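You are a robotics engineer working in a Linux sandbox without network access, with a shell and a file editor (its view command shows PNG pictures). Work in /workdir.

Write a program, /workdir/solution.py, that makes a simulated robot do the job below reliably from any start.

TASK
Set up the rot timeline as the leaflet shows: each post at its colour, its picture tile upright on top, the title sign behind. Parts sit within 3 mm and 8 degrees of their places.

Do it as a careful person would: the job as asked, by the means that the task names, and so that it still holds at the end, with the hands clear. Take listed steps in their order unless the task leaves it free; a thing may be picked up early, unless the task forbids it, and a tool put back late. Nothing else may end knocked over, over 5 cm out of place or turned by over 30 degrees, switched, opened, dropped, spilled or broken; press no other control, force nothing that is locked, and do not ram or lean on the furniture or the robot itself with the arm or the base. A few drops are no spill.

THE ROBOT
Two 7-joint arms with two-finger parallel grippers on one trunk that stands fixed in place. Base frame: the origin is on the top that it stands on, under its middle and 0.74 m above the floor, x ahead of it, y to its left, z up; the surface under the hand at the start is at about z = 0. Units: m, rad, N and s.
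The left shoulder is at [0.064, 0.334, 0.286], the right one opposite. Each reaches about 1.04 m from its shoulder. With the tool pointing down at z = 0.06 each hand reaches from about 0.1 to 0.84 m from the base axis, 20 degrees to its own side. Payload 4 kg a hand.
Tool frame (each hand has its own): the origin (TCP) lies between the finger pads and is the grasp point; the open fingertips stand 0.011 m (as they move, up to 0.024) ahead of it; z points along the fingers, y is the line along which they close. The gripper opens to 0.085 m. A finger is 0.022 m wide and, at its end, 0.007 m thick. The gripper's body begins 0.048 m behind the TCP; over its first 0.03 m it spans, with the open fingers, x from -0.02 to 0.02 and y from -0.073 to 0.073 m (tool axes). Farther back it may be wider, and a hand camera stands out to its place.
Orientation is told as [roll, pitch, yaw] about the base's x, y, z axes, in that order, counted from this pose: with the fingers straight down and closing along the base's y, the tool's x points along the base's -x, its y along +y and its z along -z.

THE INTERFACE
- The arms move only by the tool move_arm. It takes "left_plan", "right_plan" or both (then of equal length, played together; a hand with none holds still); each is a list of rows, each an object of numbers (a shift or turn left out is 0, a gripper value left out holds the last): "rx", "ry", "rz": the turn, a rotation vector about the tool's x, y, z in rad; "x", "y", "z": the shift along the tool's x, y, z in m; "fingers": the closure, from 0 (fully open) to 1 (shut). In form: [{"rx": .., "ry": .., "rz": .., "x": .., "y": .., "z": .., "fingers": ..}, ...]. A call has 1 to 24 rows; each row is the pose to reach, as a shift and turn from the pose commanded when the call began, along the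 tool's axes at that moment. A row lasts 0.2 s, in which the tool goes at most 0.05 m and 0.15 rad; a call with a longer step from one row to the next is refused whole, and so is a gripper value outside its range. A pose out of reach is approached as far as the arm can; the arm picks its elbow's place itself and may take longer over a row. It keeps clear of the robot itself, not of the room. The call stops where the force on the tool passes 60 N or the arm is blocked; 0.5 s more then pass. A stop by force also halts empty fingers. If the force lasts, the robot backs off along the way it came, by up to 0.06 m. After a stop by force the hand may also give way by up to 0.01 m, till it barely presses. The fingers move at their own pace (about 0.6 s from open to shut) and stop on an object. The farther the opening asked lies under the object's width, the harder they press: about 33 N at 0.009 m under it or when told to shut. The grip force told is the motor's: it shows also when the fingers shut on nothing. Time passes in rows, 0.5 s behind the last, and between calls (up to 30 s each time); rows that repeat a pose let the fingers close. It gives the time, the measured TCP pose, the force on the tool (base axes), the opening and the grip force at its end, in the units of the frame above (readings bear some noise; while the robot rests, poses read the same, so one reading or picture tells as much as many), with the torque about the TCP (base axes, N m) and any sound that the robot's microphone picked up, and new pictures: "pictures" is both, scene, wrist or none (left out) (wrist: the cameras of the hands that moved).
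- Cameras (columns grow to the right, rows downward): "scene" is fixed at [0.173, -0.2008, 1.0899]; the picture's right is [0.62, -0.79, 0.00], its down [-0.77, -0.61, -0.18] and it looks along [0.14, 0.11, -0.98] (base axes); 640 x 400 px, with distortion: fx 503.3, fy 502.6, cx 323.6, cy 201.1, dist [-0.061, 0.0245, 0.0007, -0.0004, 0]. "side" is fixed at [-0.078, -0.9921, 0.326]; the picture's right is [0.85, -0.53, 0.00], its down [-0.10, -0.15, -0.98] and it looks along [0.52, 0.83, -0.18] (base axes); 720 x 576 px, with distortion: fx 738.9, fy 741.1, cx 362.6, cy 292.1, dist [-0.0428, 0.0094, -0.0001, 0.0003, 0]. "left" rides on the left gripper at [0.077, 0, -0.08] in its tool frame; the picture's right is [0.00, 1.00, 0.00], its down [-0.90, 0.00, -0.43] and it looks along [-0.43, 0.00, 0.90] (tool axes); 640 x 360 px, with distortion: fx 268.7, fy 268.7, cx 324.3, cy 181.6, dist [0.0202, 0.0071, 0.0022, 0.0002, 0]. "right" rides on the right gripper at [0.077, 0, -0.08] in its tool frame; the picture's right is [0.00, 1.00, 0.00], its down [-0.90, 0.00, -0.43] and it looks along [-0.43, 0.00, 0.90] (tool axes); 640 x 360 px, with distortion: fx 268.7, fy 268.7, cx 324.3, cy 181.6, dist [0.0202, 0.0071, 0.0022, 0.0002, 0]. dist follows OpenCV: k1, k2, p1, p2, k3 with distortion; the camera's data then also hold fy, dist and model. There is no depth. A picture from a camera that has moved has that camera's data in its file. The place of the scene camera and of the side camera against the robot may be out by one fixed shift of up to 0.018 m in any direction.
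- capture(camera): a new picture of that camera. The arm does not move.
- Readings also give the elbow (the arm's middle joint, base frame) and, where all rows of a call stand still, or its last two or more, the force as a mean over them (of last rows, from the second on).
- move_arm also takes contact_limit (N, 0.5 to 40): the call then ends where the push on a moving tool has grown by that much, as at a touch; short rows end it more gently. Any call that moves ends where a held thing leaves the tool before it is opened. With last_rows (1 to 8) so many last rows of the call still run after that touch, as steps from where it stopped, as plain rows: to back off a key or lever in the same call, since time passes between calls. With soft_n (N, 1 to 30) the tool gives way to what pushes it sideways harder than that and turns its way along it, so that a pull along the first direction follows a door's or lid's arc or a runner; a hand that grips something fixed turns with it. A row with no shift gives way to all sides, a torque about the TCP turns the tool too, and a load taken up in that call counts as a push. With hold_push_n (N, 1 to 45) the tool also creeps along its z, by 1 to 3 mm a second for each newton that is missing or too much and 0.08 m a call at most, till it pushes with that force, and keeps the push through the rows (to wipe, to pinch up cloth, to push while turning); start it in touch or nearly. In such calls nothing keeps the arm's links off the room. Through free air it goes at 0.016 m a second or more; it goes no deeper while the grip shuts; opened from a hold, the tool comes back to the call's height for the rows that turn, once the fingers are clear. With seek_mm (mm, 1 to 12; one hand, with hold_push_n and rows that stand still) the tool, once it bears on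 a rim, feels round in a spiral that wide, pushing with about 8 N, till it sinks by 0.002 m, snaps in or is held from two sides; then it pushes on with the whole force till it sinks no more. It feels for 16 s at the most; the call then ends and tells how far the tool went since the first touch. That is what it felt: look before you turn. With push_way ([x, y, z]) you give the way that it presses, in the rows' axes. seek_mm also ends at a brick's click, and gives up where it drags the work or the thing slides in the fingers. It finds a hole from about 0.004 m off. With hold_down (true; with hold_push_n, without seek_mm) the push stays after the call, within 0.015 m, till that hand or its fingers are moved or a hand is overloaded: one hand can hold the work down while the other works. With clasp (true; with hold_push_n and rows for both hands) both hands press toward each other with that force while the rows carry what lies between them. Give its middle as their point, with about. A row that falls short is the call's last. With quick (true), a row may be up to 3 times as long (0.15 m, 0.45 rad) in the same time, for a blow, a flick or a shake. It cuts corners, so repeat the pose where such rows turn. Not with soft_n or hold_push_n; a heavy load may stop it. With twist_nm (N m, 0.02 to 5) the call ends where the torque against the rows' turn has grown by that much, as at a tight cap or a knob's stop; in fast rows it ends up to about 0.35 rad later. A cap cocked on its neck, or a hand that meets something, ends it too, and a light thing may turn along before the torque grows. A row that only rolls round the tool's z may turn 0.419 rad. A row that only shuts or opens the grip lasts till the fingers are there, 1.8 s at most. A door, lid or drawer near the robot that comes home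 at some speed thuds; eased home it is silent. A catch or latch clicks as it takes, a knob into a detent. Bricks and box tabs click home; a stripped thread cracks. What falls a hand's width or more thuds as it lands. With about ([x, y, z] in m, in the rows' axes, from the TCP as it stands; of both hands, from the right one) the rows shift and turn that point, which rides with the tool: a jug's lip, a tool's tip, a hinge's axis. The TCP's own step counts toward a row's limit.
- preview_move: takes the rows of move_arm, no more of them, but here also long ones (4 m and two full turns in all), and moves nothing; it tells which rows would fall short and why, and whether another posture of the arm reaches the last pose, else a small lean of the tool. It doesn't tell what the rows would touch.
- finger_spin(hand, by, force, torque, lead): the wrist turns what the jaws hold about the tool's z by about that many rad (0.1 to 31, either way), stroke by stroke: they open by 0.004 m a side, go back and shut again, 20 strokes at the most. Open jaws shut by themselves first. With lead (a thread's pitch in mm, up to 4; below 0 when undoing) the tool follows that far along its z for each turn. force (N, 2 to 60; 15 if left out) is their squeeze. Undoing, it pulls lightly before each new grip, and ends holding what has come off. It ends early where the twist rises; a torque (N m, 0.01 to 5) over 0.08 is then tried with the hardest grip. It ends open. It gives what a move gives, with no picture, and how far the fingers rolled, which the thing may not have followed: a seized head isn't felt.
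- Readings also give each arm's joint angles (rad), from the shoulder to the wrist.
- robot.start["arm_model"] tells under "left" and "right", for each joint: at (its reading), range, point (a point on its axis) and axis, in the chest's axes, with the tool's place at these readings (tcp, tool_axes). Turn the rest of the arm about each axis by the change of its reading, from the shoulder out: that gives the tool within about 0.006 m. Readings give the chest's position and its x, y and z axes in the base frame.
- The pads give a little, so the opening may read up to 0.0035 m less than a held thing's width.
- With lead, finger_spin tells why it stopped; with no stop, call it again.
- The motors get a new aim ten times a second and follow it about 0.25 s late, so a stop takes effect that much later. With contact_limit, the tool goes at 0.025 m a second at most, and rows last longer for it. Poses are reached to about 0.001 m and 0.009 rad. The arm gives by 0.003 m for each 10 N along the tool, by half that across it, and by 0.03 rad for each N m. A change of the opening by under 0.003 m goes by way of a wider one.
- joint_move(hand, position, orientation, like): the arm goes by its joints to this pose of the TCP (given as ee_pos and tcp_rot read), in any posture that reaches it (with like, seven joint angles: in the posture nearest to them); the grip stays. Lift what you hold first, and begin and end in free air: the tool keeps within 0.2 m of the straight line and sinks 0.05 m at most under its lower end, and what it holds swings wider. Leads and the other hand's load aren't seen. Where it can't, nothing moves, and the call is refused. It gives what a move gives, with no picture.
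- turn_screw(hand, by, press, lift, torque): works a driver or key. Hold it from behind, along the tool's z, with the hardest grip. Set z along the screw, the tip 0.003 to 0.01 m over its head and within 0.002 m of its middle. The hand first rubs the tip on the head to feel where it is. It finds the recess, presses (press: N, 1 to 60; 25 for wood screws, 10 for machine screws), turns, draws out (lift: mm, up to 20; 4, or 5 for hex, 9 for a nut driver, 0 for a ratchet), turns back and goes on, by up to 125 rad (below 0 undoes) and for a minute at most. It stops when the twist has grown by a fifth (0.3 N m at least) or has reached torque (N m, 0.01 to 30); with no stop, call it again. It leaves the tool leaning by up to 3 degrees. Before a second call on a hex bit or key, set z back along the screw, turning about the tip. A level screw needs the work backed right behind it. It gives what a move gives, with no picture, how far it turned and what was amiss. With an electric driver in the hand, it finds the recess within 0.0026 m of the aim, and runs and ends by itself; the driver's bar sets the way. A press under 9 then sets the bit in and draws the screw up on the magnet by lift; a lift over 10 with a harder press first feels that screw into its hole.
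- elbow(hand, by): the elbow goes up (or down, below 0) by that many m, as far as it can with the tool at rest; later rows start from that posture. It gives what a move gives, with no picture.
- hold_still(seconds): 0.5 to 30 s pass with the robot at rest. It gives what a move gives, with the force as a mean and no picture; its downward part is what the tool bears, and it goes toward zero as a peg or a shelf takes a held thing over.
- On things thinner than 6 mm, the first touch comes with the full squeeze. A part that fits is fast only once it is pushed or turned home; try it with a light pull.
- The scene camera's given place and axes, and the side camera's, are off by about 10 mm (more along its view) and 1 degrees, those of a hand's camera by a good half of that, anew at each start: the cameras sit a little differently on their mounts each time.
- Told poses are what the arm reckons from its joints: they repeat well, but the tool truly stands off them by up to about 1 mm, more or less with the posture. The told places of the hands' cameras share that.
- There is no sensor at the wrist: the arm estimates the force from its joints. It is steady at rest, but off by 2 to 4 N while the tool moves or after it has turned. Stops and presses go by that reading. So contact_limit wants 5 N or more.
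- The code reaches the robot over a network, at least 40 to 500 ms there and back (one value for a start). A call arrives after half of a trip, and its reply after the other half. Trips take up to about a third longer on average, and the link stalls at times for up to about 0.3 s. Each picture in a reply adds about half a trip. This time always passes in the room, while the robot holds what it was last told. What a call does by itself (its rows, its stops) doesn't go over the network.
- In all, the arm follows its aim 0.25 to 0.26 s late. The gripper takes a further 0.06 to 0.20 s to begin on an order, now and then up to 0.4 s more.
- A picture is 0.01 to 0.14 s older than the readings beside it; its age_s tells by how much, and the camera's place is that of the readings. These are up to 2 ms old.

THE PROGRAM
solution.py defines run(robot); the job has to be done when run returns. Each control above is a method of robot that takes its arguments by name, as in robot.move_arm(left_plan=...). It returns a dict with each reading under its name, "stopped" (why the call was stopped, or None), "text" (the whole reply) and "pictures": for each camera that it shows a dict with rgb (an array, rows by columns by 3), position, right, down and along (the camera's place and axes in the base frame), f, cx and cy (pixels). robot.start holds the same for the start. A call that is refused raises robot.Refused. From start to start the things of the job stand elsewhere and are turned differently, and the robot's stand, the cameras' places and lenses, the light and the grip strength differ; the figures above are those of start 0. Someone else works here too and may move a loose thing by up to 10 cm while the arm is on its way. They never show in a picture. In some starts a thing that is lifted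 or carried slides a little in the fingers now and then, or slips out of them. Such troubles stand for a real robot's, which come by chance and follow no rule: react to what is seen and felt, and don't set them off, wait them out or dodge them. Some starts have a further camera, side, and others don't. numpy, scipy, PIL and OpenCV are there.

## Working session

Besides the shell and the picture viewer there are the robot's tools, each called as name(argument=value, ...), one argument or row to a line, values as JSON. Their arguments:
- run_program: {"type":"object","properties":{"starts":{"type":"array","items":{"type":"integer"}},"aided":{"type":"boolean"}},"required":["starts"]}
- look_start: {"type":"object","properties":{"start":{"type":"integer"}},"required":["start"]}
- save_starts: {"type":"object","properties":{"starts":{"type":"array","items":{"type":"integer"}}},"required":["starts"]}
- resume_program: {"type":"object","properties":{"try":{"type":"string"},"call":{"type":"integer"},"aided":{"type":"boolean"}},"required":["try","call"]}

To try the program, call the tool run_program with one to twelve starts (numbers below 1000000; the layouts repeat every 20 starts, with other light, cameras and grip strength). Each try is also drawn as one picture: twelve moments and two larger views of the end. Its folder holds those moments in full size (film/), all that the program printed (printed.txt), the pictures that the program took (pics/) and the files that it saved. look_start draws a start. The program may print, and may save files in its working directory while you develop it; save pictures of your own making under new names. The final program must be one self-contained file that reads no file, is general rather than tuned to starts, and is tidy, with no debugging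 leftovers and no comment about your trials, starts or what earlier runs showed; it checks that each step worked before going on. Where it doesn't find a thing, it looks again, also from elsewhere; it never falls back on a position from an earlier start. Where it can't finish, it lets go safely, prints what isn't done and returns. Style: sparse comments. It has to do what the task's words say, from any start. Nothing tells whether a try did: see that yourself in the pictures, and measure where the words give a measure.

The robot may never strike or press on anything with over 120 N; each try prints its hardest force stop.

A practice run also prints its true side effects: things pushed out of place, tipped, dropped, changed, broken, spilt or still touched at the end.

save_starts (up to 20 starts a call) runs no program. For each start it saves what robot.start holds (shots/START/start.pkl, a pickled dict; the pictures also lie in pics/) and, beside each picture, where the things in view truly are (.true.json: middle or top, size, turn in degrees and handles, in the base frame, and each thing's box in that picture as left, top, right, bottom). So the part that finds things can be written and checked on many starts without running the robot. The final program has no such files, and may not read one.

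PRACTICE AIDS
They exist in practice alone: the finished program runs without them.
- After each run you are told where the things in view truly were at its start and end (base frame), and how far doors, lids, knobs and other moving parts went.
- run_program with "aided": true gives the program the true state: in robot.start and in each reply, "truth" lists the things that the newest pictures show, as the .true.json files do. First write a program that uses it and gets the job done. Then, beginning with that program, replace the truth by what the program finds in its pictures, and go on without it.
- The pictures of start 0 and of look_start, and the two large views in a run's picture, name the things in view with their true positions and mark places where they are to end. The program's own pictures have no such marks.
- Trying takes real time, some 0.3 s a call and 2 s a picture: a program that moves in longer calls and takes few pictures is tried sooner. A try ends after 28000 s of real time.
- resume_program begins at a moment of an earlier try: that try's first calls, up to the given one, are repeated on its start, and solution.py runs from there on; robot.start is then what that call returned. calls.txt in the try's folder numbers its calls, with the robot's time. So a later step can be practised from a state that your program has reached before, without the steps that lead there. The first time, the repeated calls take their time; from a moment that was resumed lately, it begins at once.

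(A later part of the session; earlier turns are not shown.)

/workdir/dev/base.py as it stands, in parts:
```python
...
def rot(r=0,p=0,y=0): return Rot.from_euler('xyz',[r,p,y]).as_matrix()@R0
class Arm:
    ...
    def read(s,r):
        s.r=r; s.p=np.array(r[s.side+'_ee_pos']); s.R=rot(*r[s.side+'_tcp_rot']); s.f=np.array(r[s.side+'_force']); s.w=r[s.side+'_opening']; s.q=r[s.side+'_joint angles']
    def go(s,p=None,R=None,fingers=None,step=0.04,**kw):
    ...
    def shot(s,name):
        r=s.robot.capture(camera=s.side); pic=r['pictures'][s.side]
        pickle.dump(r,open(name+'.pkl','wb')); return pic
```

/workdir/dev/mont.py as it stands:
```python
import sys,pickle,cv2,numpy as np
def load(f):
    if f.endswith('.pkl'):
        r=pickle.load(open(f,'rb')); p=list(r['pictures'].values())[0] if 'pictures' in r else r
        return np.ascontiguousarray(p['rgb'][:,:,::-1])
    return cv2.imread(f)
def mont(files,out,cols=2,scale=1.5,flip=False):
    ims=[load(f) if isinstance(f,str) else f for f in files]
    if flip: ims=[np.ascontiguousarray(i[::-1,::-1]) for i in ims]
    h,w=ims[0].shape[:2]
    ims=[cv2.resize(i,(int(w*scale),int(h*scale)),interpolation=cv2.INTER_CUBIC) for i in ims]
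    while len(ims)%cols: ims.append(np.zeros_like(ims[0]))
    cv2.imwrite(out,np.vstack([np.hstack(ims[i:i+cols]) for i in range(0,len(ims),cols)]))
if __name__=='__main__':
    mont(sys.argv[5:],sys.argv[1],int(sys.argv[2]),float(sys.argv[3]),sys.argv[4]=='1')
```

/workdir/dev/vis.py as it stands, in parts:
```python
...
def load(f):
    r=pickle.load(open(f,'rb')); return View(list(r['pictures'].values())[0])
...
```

View /workdir/pics/a.png

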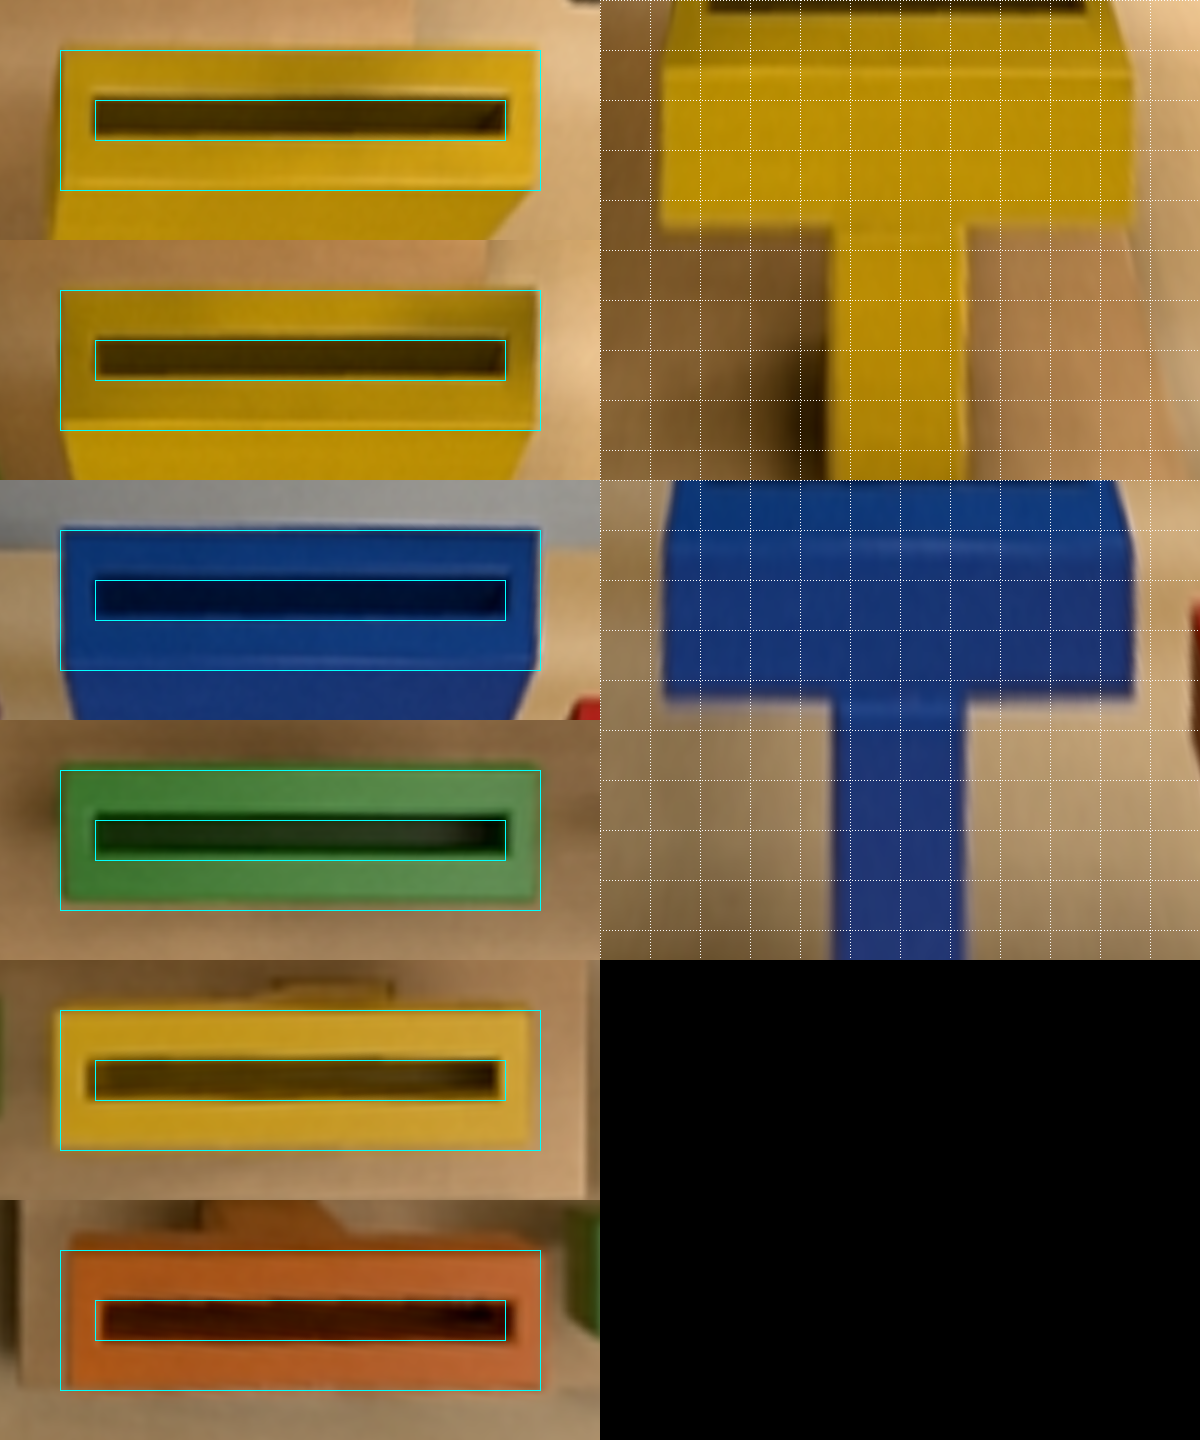

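```bash
cd /workdir; python3 -c "
import pickle
for s in range(20):
    st=pickle.load(open(f'shots/{s}/start.pkl','rb'))
    print(s,st['left_joint angles'],st['left_elbow'],st['right_joint angles'],st['right_elbow'],st['left_tcp_rot'][2],st['right_tcp_rot'][2])
import cv2,numpy as np
ims=[cv2.resize(cv2.imread(f'shots/{s}/pics/000_side.png'),(400,300)) for s in range(20)]
cv2.imwrite('pics/m_side.png',np.vstack([np.hstack(ims[i*5:i*5+5]) for i in range(4)]))
"
```

```text
0 [0.81, 0.415, -0.044, 1.421, 0.019, 1.306, 2.288] [0.181, 0.2111, 0.6709] [-1.611, 0.103, -0.529, 1.688, 0.052, 1.365, -2.068] [0.0518, -0.3698, 0.705] 0.0 0.0
1 [-0.15, 0.648, -0.881, 1.443, 0.508, 1.286, 2.37] [0.3059, 0.3751, 0.624] [2.433, -0.705, 1.363, 1.698, 0.688, 1.606, 2.039] [0.2708, -0.4962, 0.61] 0.0 0.0
2 [-0.215, 0.253, -0.709, 1.684, 0.173, 1.269, 2.613] [0.1578, 0.358, 0.6939] [0.375, 0.199, -0.346, 1.573, 0.068, 1.382, 2.414] [0.138, -0.306, 0.699] -0.001 0.0
3 [-0.677, 0.609, -1.236, 1.728, 0.604, 1.251, 2.435] [0.237, 0.4851, 0.6341] [-0.374, 0.649, -1.47, 1.496, 0.646, 1.569, 2.068] [0.2881, -0.431, 0.625] 0.001 0.0
4 [0.042, 0.382, -0.59, 1.635, 0.227, 1.192, 2.464] [0.2129, 0.3298, 0.678] [-0.799, 0.546, -1.278, 1.56, 0.527, 1.428, 2.627] [0.2021, -0.4899, 0.6489] -0.005 0.0
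5 [0.693, 0.363, -0.131, 1.513, 0.049, 1.269, 2.313] [0.1781, 0.2389, 0.6791] [1.984, -0.7, 1.328, 1.761, 0.675, 1.578, 2.421] [0.177, -0.5691, 0.6119] 0.002 0.0
6 [-0.051, 0.394, -0.773, 1.494, 0.278, 1.367, 2.402] [0.217, 0.3449, 0.6759] [0.476, -0.03, 0.003, 1.808, 0.0, 1.365, 2.669] [0.0522, -0.34, 0.7061] 0.0 0.002
7 [0.316, 0.4, -0.367, 1.37, 0.143, 1.398, 2.459] [0.2149, 0.2849, 0.6739] [1.567, -0.171, 0.963, 1.824, 0.138, 1.417, 2.505] [0.068, -0.3969, 0.7011] 0.002 -0.003
8 [0.485, 0.525, -0.248, 1.426, 0.131, 1.206, 2.393] [0.248, 0.2369, 0.6511] [1.991, -0.696, 1.325, 1.745, 0.674, 1.59, 2.421] [0.1781, -0.5681, 0.6121] 0.002 0.0
9 [0.93, 0.393, 0.579, 1.456, -0.216, 1.358, 2.8] [0.163, 0.202, 0.6732] [2.314, -0.77, 1.381, 1.564, 0.761, 1.707, 2.264] [0.2631, -0.535, 0.5921] 0.002 0.0
10 [-0.56, 0.365, -1.216, 1.653, 0.349, 1.368, 2.438] [0.177, 0.415, 0.6811] [-0.51, 0.714, -1.66, 1.571, 0.712, 1.628, 2.012] [0.2899, -0.4731, 0.6081] -0.002 -0.002
11 [0.682, 0.789, 0.063, 0.667, -0.045, 1.686, 2.498] [0.2961, 0.1461, 0.5818] [-0.592, 0.108, 0.661, 1.717, -0.07, 1.34, -1.874] [0.0969, -0.3629, 0.7041] 0.0 0.002
12 [0.147, 0.421, -0.562, 1.499, 0.229, 1.288, 2.407] [0.228, 0.3119, 0.671] [0.433, 0.564, 0.906, 1.424, -0.445, 1.365, -2.655] [0.2708, -0.2409, 0.6388] 0.002 0.0
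13 [0.185, 0.635, -0.496, 1.292, 0.298, 1.285, 2.459] [0.304, 0.2901, 0.626] [-0.672, 0.543, -1.115, 1.55, 0.494, 1.358, 2.649] [0.2211, -0.469, 0.6489] 0.0 0.0
14 [-0.138, 0.379, -0.77, 1.677, 0.279, 1.201, 2.442] [0.2091, 0.3579, 0.679] [-0.719, 0.569, -1.274, 1.494, 0.545, 1.478, 2.581] [0.2202, -0.4839, 0.6439] 0.0 -0.002
15 [0.534, 0.721, -0.187, 0.777, 0.124, 1.651, 2.475] [0.301, 0.1941, 0.6029] [1.499, -0.304, 0.819, 1.857, 0.223, 1.497, 2.423] [0.0589, -0.4519, 0.6891] 0.0 0.002
16 [0.344, 0.34, -0.22, 1.506, 0.077, 1.302, 2.569] [0.193, 0.2881, 0.6831] [-0.642, 0.625, -1.3, 1.623, 0.613, 1.37, 2.403] [0.2471, -0.4821, 0.6309] 0.0 0.0
17 [0.824, 0.354, 0.065, 1.543, -0.024, 1.246, 2.386] [0.1631, 0.2261, 0.6801] [-1.347, 0.086, -0.36, 1.649, 0.031, 1.41, -2.159] [0.0622, -0.364, 0.705] 0.0 -0.002
18 [0.426, 0.51, -0.304, 1.461, 0.159, 1.194, 2.391] [0.2479, 0.251, 0.6539] [0.438, 0.393, 0.979, 1.597, -0.333, 1.33, -2.555] [0.214, -0.267, 0.6732] 0.0 0.002
19 [0.253, 0.436, -0.471, 1.435, 0.201, 1.316, 2.403] [0.2308, 0.2922, 0.6681] [0.716, 0.578, 1.379, 1.688, -0.579, 1.368, -2.382] [0.2441, -0.1842, 0.6351] 0.0 0.002
```

View /workdir/pics/m_side.png

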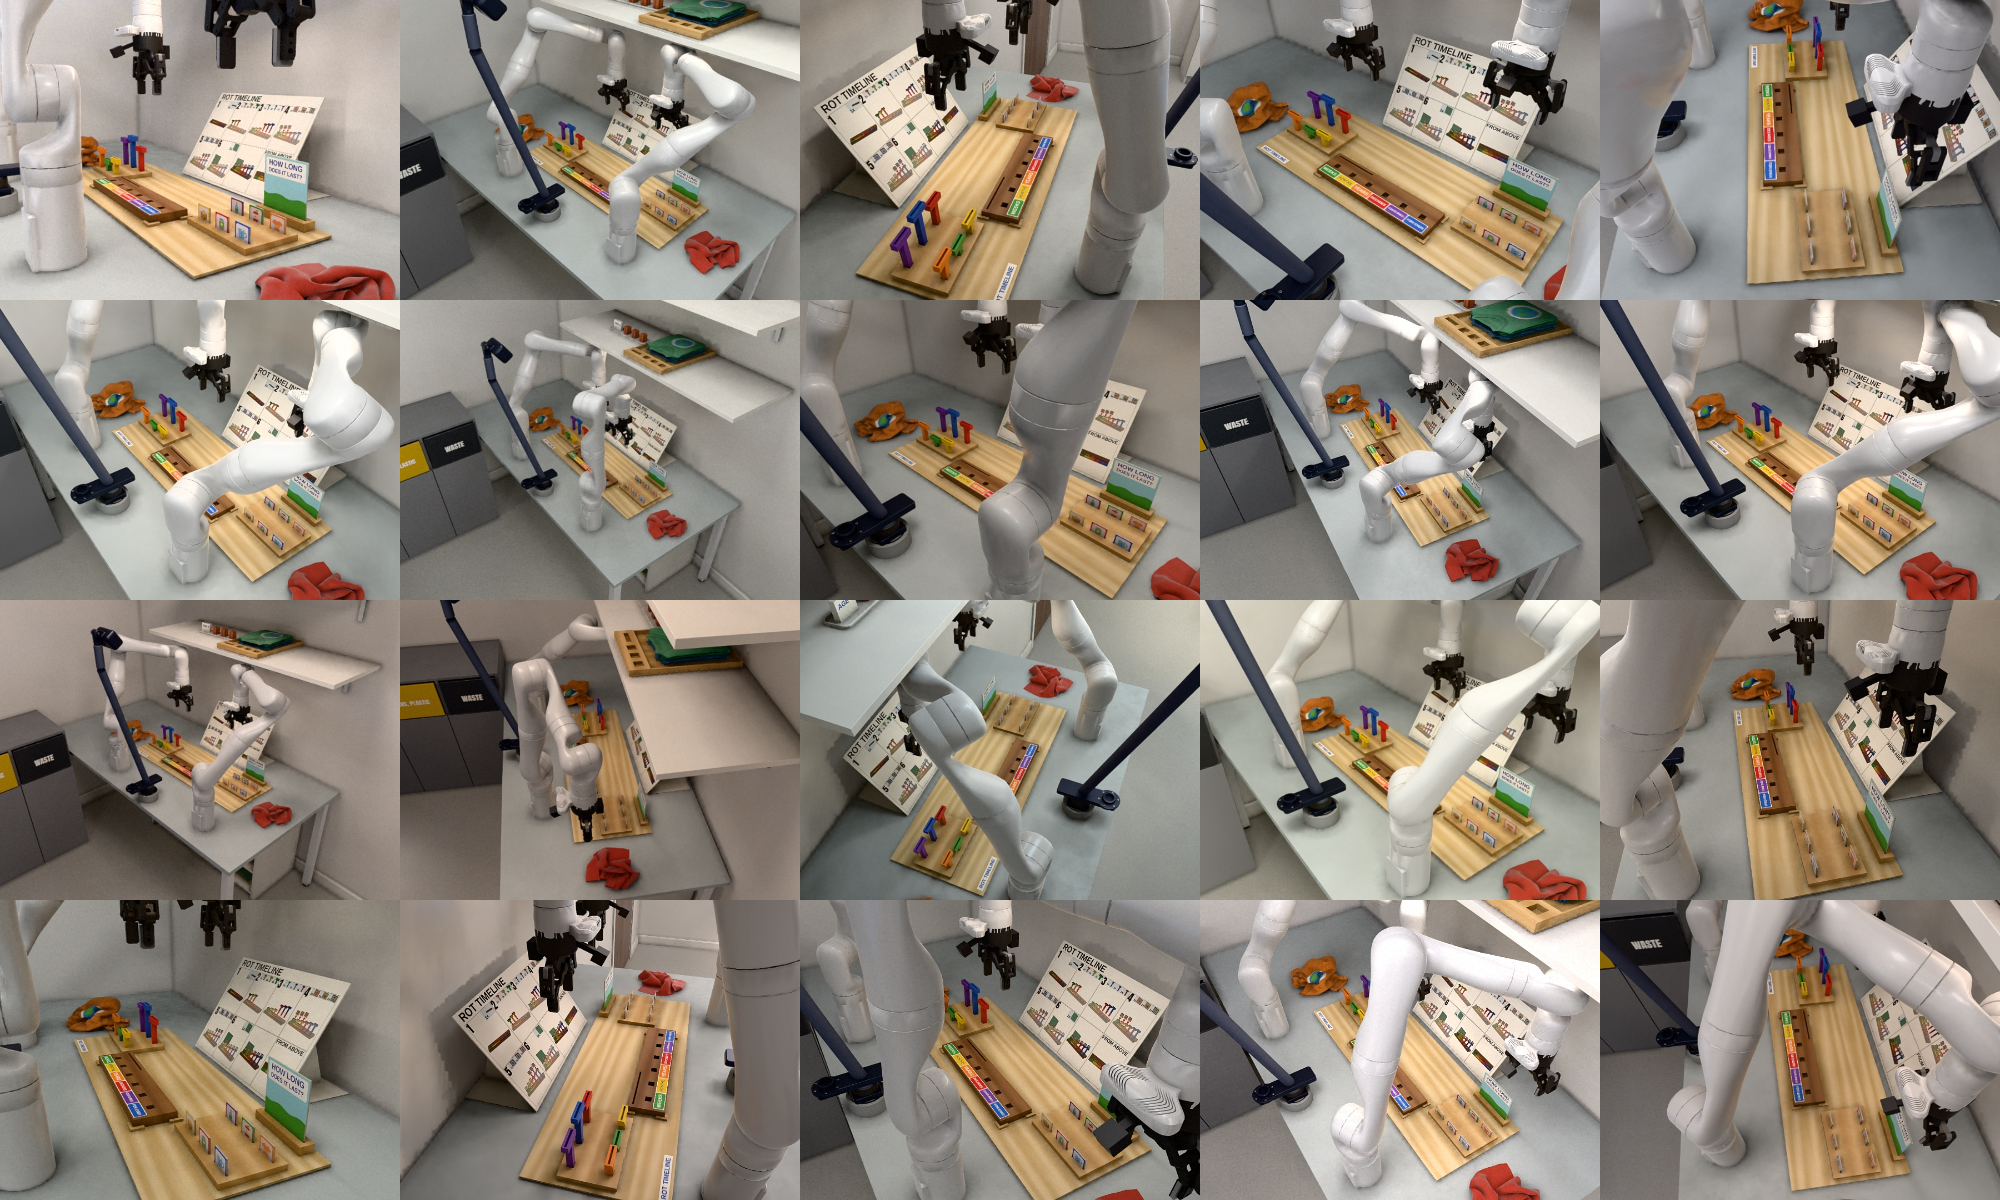

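```bash
cd /workdir; cat dev/base.py > solution.py; cat >> solution.py <<'E'
def run(robot):
    T={t['name']:t for t in robot.start['truth']}
    b=np.array(T['timeline board']['centre']); b[2]=0
    L,Rr=Arm(robot,'left'),Arm(robot,'right')
    Y=rot(0,0,np.pi/2)
    Rr.go([0.36,-0.36,0.32]); L.go([0.36,0.25,0.30])
    r=robot.joint_move(hand='right',position=[0.34,-0.42,0.30],orientation=[0,0,np.pi/2],like=[-0.3,0.1,0,1.8,0,1.2,-1.27]); print(r['text']); Rr.read(r)
    r=robot.joint_move(hand='left',position=[0.34,0.30,0.30],orientation=[0,0,np.pi/2],like=[0.1,0.1,0,1.8,0,1.2,1.47]); L.read(r); print(L.q,r['time_s'])
    g=b+[-0.025,0.295,0.059]
    L.go(g+[0,0,0.06],Y,fingers=0.65)
    def rel(A,d,n=1,hold=0,**kw):
        d=A.R.T@np.array(d)/1000
        rows=[dict(zip('xyz',map(float,d*(i+1)/n))) for i in range(n)]; rows+=[rows[-1]]*hold
        p0=A.p.copy(); r=robot.move_arm(**{A.side+'_plan':rows},**kw); A.read(r)
        print('rel',(A.R@d*1000).round(2),'got',((A.p-p0)*1000).round(1),'p',A.p,r[A.side+'_tcp_rot'],A.f,r['stopped'],r['time_s']); return r
    for d in [[0,0,0]]*3+[[.3,0,0]]*4+[[-.3,0,0]]*4+[[0,.3,0]]*4+[[0,-.3,0]]*4+[[0,0,-2]]*3+[[0,0,2]]*3+[[1,0,0],[-1,0,0],[0,1,0],[0,-1,0]]: rel(L,d)
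    for i in range(3):
        r=robot.hold_still(seconds=1.0); print(r['left_ee_pos'],r['left_tcp_rot'],r['left_force'])
    for n in (1,3,8):
        rel(L,[0,0,-15],n);rel(L,[0,0,15],n)
    rel(L,[0,0,-15],3,contact_limit=6);rel(L,[0,0,15],3,3)
    L.go(g+[0,0,0.035],Y);L.go(g+[0,0,0.035],Y); L.shot('g0')
    L.go(g+[0,0,0.006],Y);L.go(g+[0,0,0.006],Y); L.shot('g1')
    r=L.go(fingers=1); print(r['text']); L.shot('g2')
    L.go(g+[0,0,0.04],Y,step=0.01); L.shot('g3')
    L.go(g+[0,0,0.10],Y); h=b+[-0.07,0.14,0.03]
    L.go(h+[0,0,0.13],Y); L.go(h+[0,0,0.058],Y); L.go(h+[0,0,0.058],Y);L.shot('g4')
    r=L.go(h+[0,0,0.03],Y,step=0.003,contact_limit=6); print(r['text']); L.shot('g5')
    print(robot.capture(camera='left')['truth'])
    t=b+[-0.025,-0.295,0.054]
    Rr.go(t+[0,0,0.1],Y,fingers=0.75);Rr.go(t+[0,0,0.035],Y);Rr.go(t+[0,0,0.035],Y); Rr.shot('t0')
    Rr.go(t+[0,0,0.006],Y);Rr.go(t+[0,0,0.006],Y); Rr.shot('t1')
    r=Rr.go(fingers=1); print(r['text']); Rr.shot('t2')
    Rr.go(t+[0,0,0.04],Y,step=0.01); Rr.shot('t3')
    robot.capture(camera='side')
E
```

```text
(no output)
```

run_program(
  starts=[1],
  aided=true,
)

```text
start 1: the program ran to its end; ended at 75 s after 75 calls; force stops 0; side effects: post green is still touched; picture: runs/004_start1/film.png
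truly, at the start (base frame, m): green post middle [0.285, 0.285, 0.035], turned -90.0 degrees; apple core tile middle [0.365, -0.305, 0.034], turned -90.0 degrees; yellow post middle [0.285, 0.225, 0.042], turned -90.0 degrees; carton tile middle [0.285, -0.245, 0.034], turned -90.0 degrees; orange post middle [0.285, 0.345, 0.049], turned -90.0 degrees; shirt tile middle [0.365, -0.365, 0.034], turned -90.0 degrees; red post middle [0.365, 0.225, 0.056], turned -90.0 degrees; tin can tile middle [0.285, -0.305, 0.034], turned -90.0 degrees; purple post middle [0.365, 0.345, 0.063], turned -90.0 degrees; bottle tile middle [0.365, -0.245, 0.034], turned -90.0 degrees; blue post middle [0.365, 0.285, 0.07], turned -90.0 degrees; cracked cup tile middle [0.285, -0.365, 0.034], turned -90.0 degrees; title sign middle [0.437, -0.305, 0.08], turned -90.0 degrees; timeline leaflet middle [0.582, 0.001, 0.133], turned -90.0 degrees; timeline board middle [0.31, -0.01, 0.014], turned -90.0 degrees; timeline base middle [0.24, -0.01, 0.019], turned -90.0 degrees
truly, at the end (base frame, m): green post middle [0.24, 0.13, 0.04], turned -90.0 degrees; apple core tile middle [0.365, -0.305, 0.034], turned -90.0 degrees; yellow post middle [0.285, 0.225, 0.042], turned -90.0 degrees; carton tile middle [0.285, -0.245, 0.034], turned -90.0 degrees; orange post middle [0.285, 0.345, 0.049], turned -90.0 degrees; shirt tile middle [0.365, -0.365, 0.034], turned -90.0 degrees; red post middle [0.365, 0.225, 0.056], turned -90.0 degrees; tin can tile middle [0.285, -0.305, 0.034], turned -90.0 degrees; purple post middle [0.365, 0.345, 0.063], turned -90.0 degrees; bottle tile middle [0.365, -0.245, 0.034], turned -90.0 degrees; cracked cup tile middle [0.285, -0.365, 0.034], turned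 -90.0 degrees; title sign middle [0.437, -0.305, 0.08], turned -90.0 degrees; timeline base middle [0.24, -0.01, 0.019], turned -90.0 degrees; timeline board middle [0.31, -0.01, 0.014], turned -90.0 degrees; red napkin middle [0.284, -0.55, 0.012], its own corners [[0.316, -0.576, 0.001], [0.272, -0.624, 0.021], [0.232, -0.586, 0.012], [0.36, -0.469, 0.001]], 33% lying open; timeline leaflet middle [0.582, 0.001, 0.133], turned -90.0 degrees
 -0.01, 0.019], 'size': [0.35, 0.086, 0.022], 'yaw': -90.0, 'tilt': 0, 'foot_top_z': [0.008, 0.03]}, {'name': 'timeline board', 'centre': [0.31, -0.01, 0.014], 'size': [0.8, 0.3, 0.028], 'yaw': -90.0, 'tilt': 0, 'foot_top_z': [0.0, 0.028]}, {'name': 'timeline leaflet', 'centre': [0.582, 0.001, 0.133], 'size': [0.42, 0.193, 0.265], 'yaw': -90.0, 'tilt': 0, 'foot_top_z': [0.0, 0.265]}]
right to [ 0.285 -0.305  0.154] at [ 0.2847 -0.3046  0.1537] [0.002, 0.003, 1.572] f [-2.2  0.1  4.2] w 0.0216 q [2.363, -1.283, 0.967, 2.41, 0.922, 1.726, 2.939] stop None t 68.1
right to [ 0.285 -0.305  0.089] at [ 0.2856 -0.3047  0.0889] [0.003, 0.002, 1.571] f [-2.8  1.3  3.6] w 0.0216 q [2.402, -1.419, 1.136, 2.52, 1.122, 1.691, 2.871] stop None t 69.1
right to [ 0.285 -0.305  0.089] at [ 0.285  -0.3057  0.089 ] [-0.005, -0.003, 1.572] f [-1.5  1.5  3.1] w 0.0216 q [2.393, -1.419, 1.127, 2.529, 1.124, 1.689, 2.871] stop None t 69.9
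right to [ 0.285 -0.305  0.06 ] at [ 0.2852 -0.3059  0.0858] [-0.005, -0.003, 1.572] f [-0.9  1.   4.5] w 0.0216 q [2.492, -1.581, 0.977, 2.532, 1.077, 1.904, 2.751] stop None t 71.2
right to [ 0.285 -0.305  0.06 ] at [ 0.2851 -0.3062  0.0836] [-0.004, -0.003, 1.572] f [-0.6  2.1  4.2] w 0.0216 q [2.519, -1.621, 0.942, 2.534, 1.066, 1.955, 2.719] stop None t 72.0
right to [ 0.2851 -0.3062  0.0836] at [ 0.2862 -0.3058  0.0838] [-0.005, -0.003, 1.572] f [-0.9  2.   4.2] w 0.0 q [2.519, -1.623, 0.944, 2.531, 1.07, 1.957, 2.723] stop None t 73.2
time_s: 73.2
left_ee_pos: [0.24, 0.1301, 0.0697]
left_tcp_rot: [0.002, 0.0, 1.571]
left_force: [-1.7, -0.2, 0.3]
left_mean force: [-1.82, -0.27, 0.28]
left_moment: [0.0, -0.25, -0.01]
left_opening: 0.0139
left_grip_force: 31.9
left_joint angles: [0.646, 0.408, -0.236, 2.391, 0.26, 0.363, 0.464]
left_elbow: [0.1959, 0.2348, 0.673]
right_ee_pos: [0.2862, -0.3058, 0.0838]
right_tcp_rot: [-0.005, -0.003, 1.572]
right_force: [-0.9, 2.0, 4.2]
right_mean force: [-0.85, 1.95, 4.24]
right_moment: [-0.53, -0.23, 0.15]
right_opening: 0.0
right_grip_force: 26.1
right_joint angles: [2.519, -1.623, 0.944, 2.531, 1.07, 1.957, 2.723]
right_elbow: [0.406, -0.5692, 0.269]
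right joints allow a turn about the tool's z of: [6.283, -0.349]
chest position: [0.0001, 0.0, 0.2858]
chest axes: [[1.0, 0.0, 0.0], [0.0, 1.0, 0.0], [0.0, 0.0, 1.0]]
stops so far: 1
right to [ 0.285 -0.305  0.094] at [ 0.2842 -0.3046  0.0934] [0.002, 0.0, 1.573] f [-1.7  0.1  3.8] w 0.0 q [2.489, -1.552, 0.972, 2.517, 1.054, 1.888, 2.759] stop None t 74.3
```

```bash
cd /workdir; R=$(ls -d runs/*|tail -1); grep -v '^right_\|^chest\|elbow' $R/printed.txt | cut -c1-900 | head -95;  python3 dev/mont.py pics/a.png 3 1 0 $R/g?.pkl $R/t?.pkl
```

```text
right to [ 0.36 -0.36  0.32] at [ 0.3598 -0.3602  0.3201] [0.003, -0.002, 0.0] f [ 0.3 -0.3  0.5] w 0.0852 q [1.937, -0.826, 1.056, 1.852, 0.705, 1.728, 2.215] stop None t 1.6
left to [0.36 0.25 0.3 ] at [0.3595 0.2495 0.2998] [0.002, -0.004, 0.0] f [ 0.6 -0.3  1.4] w 0.0852 q [-0.78, 0.108, -1.126, 1.836, 0.106, 1.257, 2.766] stop None t 3.3
time_s: 5.7
left_ee_pos: [0.3598, 0.2497, 0.3002]
left_tcp_rot: [0.002, -0.002, 0.0]
left_force: [1.0, 0.2, 1.0]
left_moment: [-0.12, 0.26, 0.0]
left_opening: 0.0852
left_grip_force: 0.1
left_joint angles: [-0.777, 0.112, -1.124, 1.833, 0.108, 1.262, 2.765]
the right forearm leant on something, up to 46 N
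stops so far: 1
stopped (right hand): the arm was blocked (forearm on something outside); the commanded pose is now the measured one
[-0.019, -0.037, -0.117, 1.922, -0.003, 1.258, 1.47] 10.2
left to [0.285 0.285 0.119] at [0.2842 0.2847 0.1192] [0.003, -0.001, 1.566] f [-0.5  0.4 -1.5] w 0.0295 q [0.119, 0.175, -0.086, 2.44, 0.031, 0.531, 1.346] stop None t 11.8
rel [0. 0. 0.] got [0.1 0.1 0.3] p [0.2843 0.2848 0.1195] [0.002, 0.0, 1.566] [-0.5 -0.2 -2.5] None 12.5
rel [0. 0. 0.] got [0.1 0.  0. ] p [0.2844 0.2848 0.1195] [0.002, 0.0, 1.566] [-0.7 -0.3 -2. ] None 13.3
rel [0. 0. 0.] got [-0.1  0.   0. ] p [0.2843 0.2848 0.1195] [0.002, 0.0, 1.566] [-0.5 -0.3 -2.2] None 14.1
rel [ 0.3 -0.  -0. ] got [ 1.   0.1 -0.2] p [0.2853 0.2849 0.1193] [0.002, 0.0, 1.566] [-0.9 -0.6 -1.6] None 14.9
rel [ 0.3 -0.  -0. ] got [-0.2 -0.1  0. ] p [0.2851 0.2848 0.1193] [0.002, 0.0, 1.566] [-0.7 -0.9 -1.8] None 15.7
rel [ 0.3 -0.  -0. ] got [ 1.   0.4 -0.3] p [0.2861 0.2852 0.119 ] [0.002, 0.0, 1.566] [-0.4  0.  -1. ] None 16.4
rel [ 0.3 -0.  -0. ] got [-0.1 -0.1  0. ] p [0.286  0.2851 0.119 ] [0.002, 0.0, 1.566] [-0.3 -0.1 -1.2] None 17.2
rel [-0.3  0.   0. ] got [0. 0. 0.] p [0.286  0.2851 0.119 ] [0.002, 0.0, 1.566] [-0.5  0.2 -1.3] None 18.0
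rel [-0.3  0.   0. ] got [0. 0. 0.] p [0.286  0.2851 0.119 ] [0.002, 0.0, 1.566] [-0.5  0.  -1.2] None 18.8
rel [-0.3  0.   0. ] got [-1.1  0.1  0. ] p [0.2849 0.2852 0.119 ] [0.002, 0.0, 1.566] [-0.8  0.7 -1.7] None 19.6
rel [-0.3  0.   0. ] got [0.1 0.  0.1] p [0.285  0.2852 0.1191] [0.002, 0.0, 1.566] [-0.9  0.9 -1.9] None 20.4
rel [-0.   0.3 -0. ] got [-0.1  0.  -0.1] p [0.2849 0.2852 0.119 ] [0.002, 0.0, 1.566] [-0.6  0.8 -1.6] None 21.1
rel [-0.   0.3 -0. ] got [0.1 0.  0.1] p [0.285  0.2852 0.1191] [0.002, 0.0, 1.566] [-0.6  0.9 -1.8] None 21.9
rel [-0.   0.3 -0. ] got [-0.2  0.8 -0.4] p [0.2848 0.286  0.1187] [0.002, 0.0, 1.566] [-0.7 -0.1 -2.2] None 22.7
rel [-0.   0.3 -0. ] got [ 0.  -0.1  0. ] p [0.2848 0.2859 0.1187] [0.002, 0.0, 1.566] [-0.8 -0.2 -2.1] None 23.5
rel [ 0.  -0.3  0. ] got [0. 0. 0.] p [0.2848 0.2859 0.1187] [0.002, 0.0, 1.566] [-0.7 -0.4 -2. ] None 24.3
rel [ 0.  -0.3  0. ] got [0. 0. 0.] p [0.2848 0.2859 0.1187] [0.002, 0.0, 1.566] [-0.7  0.  -1.9] None 25.1
rel [ 0.  -0.3  0. ] got [ 0.3 -1.   0.4] p [0.2851 0.2849 0.1191] [0.002, 0.0, 1.566] [-0.2 -0.2 -2.9] None 25.9
rel [ 0.  -0.3  0. ] got [-0.1  0.   0. ] p [0.285  0.2849 0.1191] [0.002, 0.0, 1.566] [-0.5 -0.6 -3.2] None 26.6
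rel [-0.  0. -2.] got [-0.2 -0.1 -2.4] p [0.2848 0.2848 0.1167] [0.003, 0.0, 1.566] [-0.7  0.6 -3.5] None 27.4
rel [ 0. -0. -2.] got [ 0.   0.1 -2.1] p [0.2848 0.2849 0.1146] [0.002, 0.0, 1.566] [-1.2  0.3 -2.9] None 28.2
rel [ 0.  0. -2.] got [ 0.1  0.  -2. ] p [0.2849 0.2849 0.1126] [0.002, 0.0, 1.566] [-1.4  0.4 -3. ] None 29.0
rel [-0. -0.  2.] got [-0.2  0.1  2. ] p [0.2847 0.285  0.1146] [0.002, 0.0, 1.566] [-1.1 -0.4 -2.8] None 29.8
rel [-0. -0.  2.] got [0.  0.1 2.3] p [0.2847 0.2851 0.1169] [0.002, 0.0, 1.566] [-1.  -0.1 -2.4] None 30.6
rel [-0. -0.  2.] got [ 0.5 -0.3  2. ] p [0.2852 0.2848 0.1189] [0.002, 0.0, 1.566] [-0.8  0.4 -2.6] None 31.4
rel [ 1. -0. -0.] got [ 0.9  0.2 -0.3] p [0.2861 0.285  0.1186] [0.002, 0.0, 1.566] [-0.9  0.8 -2.1] None 32.2
rel [-1.  0.  0.] got [-1.2 -0.1  0.1] p [0.2849 0.2849 0.1187] [0.002, 0.0, 1.566] [-1.3  0.8 -1.9] None 32.9
rel [-0.  1. -0.] got [-0.1  1.  -0.2] p [0.2848 0.2859 0.1185] [0.002, 0.0, 1.566] [-0.9  0.7 -2.5] None 33.7
rel [ 0. -1.  0.] got [ 0.1 -0.9  0.1] p [0.2849 0.285  0.1186] [0.002, 0.0, 1.566] [-0.5  0.6 -2.8] None 34.5
[0.2849, 0.2851, 0.1185] [0.002, 0.0, 1.566] [-0.8, 0.7, -2.8]
[0.2849, 0.2851, 0.1185] [0.002, 0.0, 1.566] [-0.8, 0.5, -3.0]
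[0.2849, 0.2851, 0.1185] [0.002, 0.0, 1.566] [-1.1, 0.8, -2.9]
rel [-1.0e-02  0.0e+00 -1.5e+01] got [ -0.1  -0.3 -14.8] p [0.2848 0.2847 0.1038] [0.003, 0.0, 1.566] [-1.4  1.1 -2.2] None 40.1
rel [-1.0e-02  0.0e+00  1.5e+01] got [ 0.   0.2 14.9] p [0.2848 0.2849 0.1187] [0.002, 0.0, 1.566] [-1.1  1.3 -3.6] None 40.9
rel [-1.0e-02  3.0e-02 -1.5e+01] got [ -0.4  -0.2 -15.1] p [0.2844 0.2847 0.1036] [0.003, -0.002, 1.564] [-0.6  1.3 -1.7] None 42.0
rel [-1.0e-02  3.0e-02  1.5e+01] got [ 0.9  0.  15.8] p [0.2853 0.2847 0.1194] [0.002, 0.0, 1.565] [-0.8 -0.4 -3.8] None 43.2
rel [ -0.03   0.   -15.  ] got [ -0.4  -0.3 -15.8] p [0.2849 0.2844 0.1036] [0.004, 0.0, 1.564] [-0.5  1.6 -3.1] None 45.4
rel [-0.03  0.   15.  ] got [ 0.1  0.3 15.9] p [0.285  0.2847 0.1195] [0.002, 0.0, 1.565] [-1.2 -0.9 -3. ] None 47.6
rel [-1.0e-02  0.0e+00 -1.5e+01] got [ -0.2  -0.1 -15.7] p [0.2848 0.2846 0.1038] [0.003, 0.0, 1.564] [0.2 1.9 0.6] None 48.8
rel [-1.0e-02  0.0e+00  1.5e+01] got [-0.2 -0.1 15.2] p [0.2846 0.2845 0.119 ] [0.002, 0.0, 1.566] [0.8 1.  0. ] None 50.6
left to [0.285 0.285 0.094] at [0.2852 0.2852 0.0935] [0.003, 0.0, 1.574] f [1.3 0.7 0.2] w 0.0295 q [0.115, 0.264, -0.089, 2.48, 0.058, 0.403, 1.312] stop None t 51.4
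left to [0.285 0.285 0.094] at [0.2848 0.2854 0.0944] [-0.007, -0.002, 1.574] f [0.5 1.  0.8] w 0.0295 q [0.122, 0.255, -0.086, 2.487, 0.063, 0.396, 1.306] stop None t 52.2
left to [0.285 0.285 0.065] at [0.2847 0.2848 0.0655] [0.003, 0.0, 1.566] f [0.1 0.8 0.1] w 0.0295 q [0.138, 0.367, -0.066, 2.517, 0.089, 0.264, 1.288] stop None t 53.1
left to [0.285 0.285 0.065] at [0.2857 0.285  0.0648] [0.002, 0.0, 1.566] f [-0.2  1.7 -0.1] w 0.0295 q [0.138, 0.37, -0.066, 2.515, 0.091, 0.26, 1.29] stop None t 53.9
left to [0.2857 0.285  0.0648] at [0.2857 0.285  0.0648] [0.002, 0.0, 1.574] f [ 0.1  2.1 -0.3] w 0.0139 q [0.14, 0.37, -0.065, 2.515, 0.087, 0.26, 1.283] stop None t 55.2
time_s: 55.2
left_ee_pos: [0.2857, 0.285, 0.0648]
left_tcp_rot: [0.002, 0.0, 1.574]
left_force: [0.1, 2.1, -0.3]
left_mean force: [-0.02, 2.02, -0.2]
left_moment: [-0.34, -0.15, 0.06]
left_opening: 0.0139
left_grip_force: 31.7
left_joint angles: [0.14, 0.37, -0.065, 2.515, 0.087, 0.26, 1.283]
left joints allow a turn about the tool's z of: [3.142, -4.887]
stops so far: 1
left to [0.285 0.285 0.099] at [0.2844 0.2851 0.0994] [-0.002, 0.005, 1.568] f [-0.2  1.3 -0.4] w 0.0139 q [0.091, 0.239, -0.112, 2.477, 0.054, 0.424, 1.325] stop None t 56.7
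left to [0.285 0.285 0.159] at [0.285  0.2849 0.1587] [0.0, -0.003, 1.567] f [ 0.7  1.6 -1.1] w 0.0139 q [0.065, 0.063, -0.14, 2.367, 0.019, 0.714, 1.358] stop None t 57.8
left to [0.24 0.13 0.16] at [0.2409 0.1303 0.1595] [-0.003, 0.002, 1.571] f [ 0.6  1.  -0.2] w 0.0139 q [0.483, 0.161, -0.391, 2.258, 0.093, 0.735, 0.634] stop None t 60.1
left to [0.24  0.13  0.088] at [0.2404 0.1298 0.0887] [-0.002, 0.002, 1.571] f [0.8 1.4 0.6] w 0.0139 q [0.613, 0.349, -0.274, 2.37, 0.222, 0.44, 0.499] stop None t 61.1
left to [0.24  0.13  0.088] at [0.2403 0.13   0.0879] [0.002, 0.0, 1.571] f [ 1.7  2.1 -0.2] w 0.0139 q [0.609, 0.354, -0.276, 2.368, 0.22, 0.44, 0.503] stop None t 61.9
left to [0.24 0.13 0.06] at [0.2399 0.1302 0.0696] [0.002, 0.0, 1.571] f [-1.4 -0.6  0.8] w 0.0139 q [0.646, 0.408, -0.236, 2.391, 0.26, 0.363, 0.464] stop stopped in row 9 (left hand): the force on the tool changed by as much as was asked; the commanded pose now lies on the row's line, as far along as the tool got t 64.4
time_s: 64.4
left_ee_pos: [0.2399, 0.1302, 0.0696]
left_tcp_rot: [0.002, 0.0, 1.571]
left_force: [-1.4, -0.6, 0.8]
left_moment: [0.04, -0.19, -0.03]
left_opening: 0.0139
left_grip_force: 31.8
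left_joint angles: [0.646, 0.408, -0.236, 2.391, 0.26, 0.363, 0.464]
left joints allow a turn about the tool's z of: [3.665, -5.236]
stops so far: 1
stopped in row 9 (left hand): the force on the tool changed by as much as was asked; the commanded pose now lies on the row's line, as far along as the tool got
[{'name': 'green post', 'centre': [0.24, 0.13, 0.04], 'size': [0.048, 0.014, 0.048], 'yaw': -90.0, 'tilt': 1, 'foot_top_z': [0.016, 0.064]}, {'name': 'apple core tile', 'centre': [0.365, -0.305, 0.034], 'size': [0.04, 0.003, 0.04], 'yaw': -90.0, 'tilt': 0, 'foot_top_z': [0.014, 0.054]}, {'name': 'yellow post', 'centre': [0.285, 0.225, 0.042], 'size': [0.048, 0.014, 0.062], 'yaw': -90.0, 'tilt': 0, 'foot_top_z': [0.011, 0.073]}, {'name': 'carton tile', 'centre': [0.285, -0.245, 0.034], 'size': [0.04, 0.003, 0.04], 'yaw': -90.0, 'tilt': 0, 'foot_top_z': [0.014, 0.054]}, {'name': 'orange post', 'centre': [0.285, 0.345, 0.049], 'size': [0.048, 0.014, 0.076], 'yaw': -90.0, 'tilt': 0, 'foot_top_z': [0.011, 0.087]}, {'name': 'shirt tile', 'centre': [0.365, -0.365, 0.034], 'size': [0.04, 0.003, 0.04], 'yaw': -90.0, 'tilt': 0, 'foot_top_z': [0.014, 0.054]}, {'name': 'red post', 'centre': [0.365, 
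right to [ 0.285 -0.305  0.154] at [ 0.2847 -0.3046  0.1537] [0.002, 0.003, 1.572] f [-2.2  0.1  4.2] w 0.0216 q [2.363, -1.283, 0.967, 2.41, 0.922, 1.726, 2.939] stop None t 68.1
right to [ 0.285 -0.305  0.089] at [ 0.2856 -0.3047  0.0889] [0.003, 0.002, 1.571] f [-2.8  1.3  3.6] w 0.0216 q [2.402, -1.419, 1.136, 2.52, 1.122, 1.691, 2.871] stop None t 69.1
right to [ 0.285 -0.305  0.089] at [ 0.285  -0.3057  0.089 ] [-0.005, -0.003, 1.572] f [-1.5  1.5  3.1] w 0.0216 q [2.393, -1.419, 1.127, 2.529, 1.124, 1.689, 2.871] stop None t 69.9
right to [ 0.285 -0.305  0.06 ] at [ 0.2852 -0.3059  0.0858] [-0.005, -0.003, 1.572] f [-0.9  1.   4.5] w 0.0216 q [2.492, -1.581, 0.977, 2.532, 1.077, 1.904, 2.751] stop None t 71.2
right to [ 0.285 -0.305  0.06 ] at [ 0.2851 -0.3062  0.0836] [-0.004, -0.003, 1.572] f [-0.6  2.1  4.2] w 0.0216 q [2.519, -1.621, 0.942, 2.534, 1.066, 1.955, 2.719] stop None t 72.0
right to [ 0.2851 -0.3062  0.0836] at [ 0.2862 -0.3058  0.0838] [-0.005, -0.003, 1.572] f [-0.9  2.   4.2] w 0.0 q [2.519, -1.623, 0.944, 2.531, 1.07, 1.957, 2.723] stop None t 73.2
```

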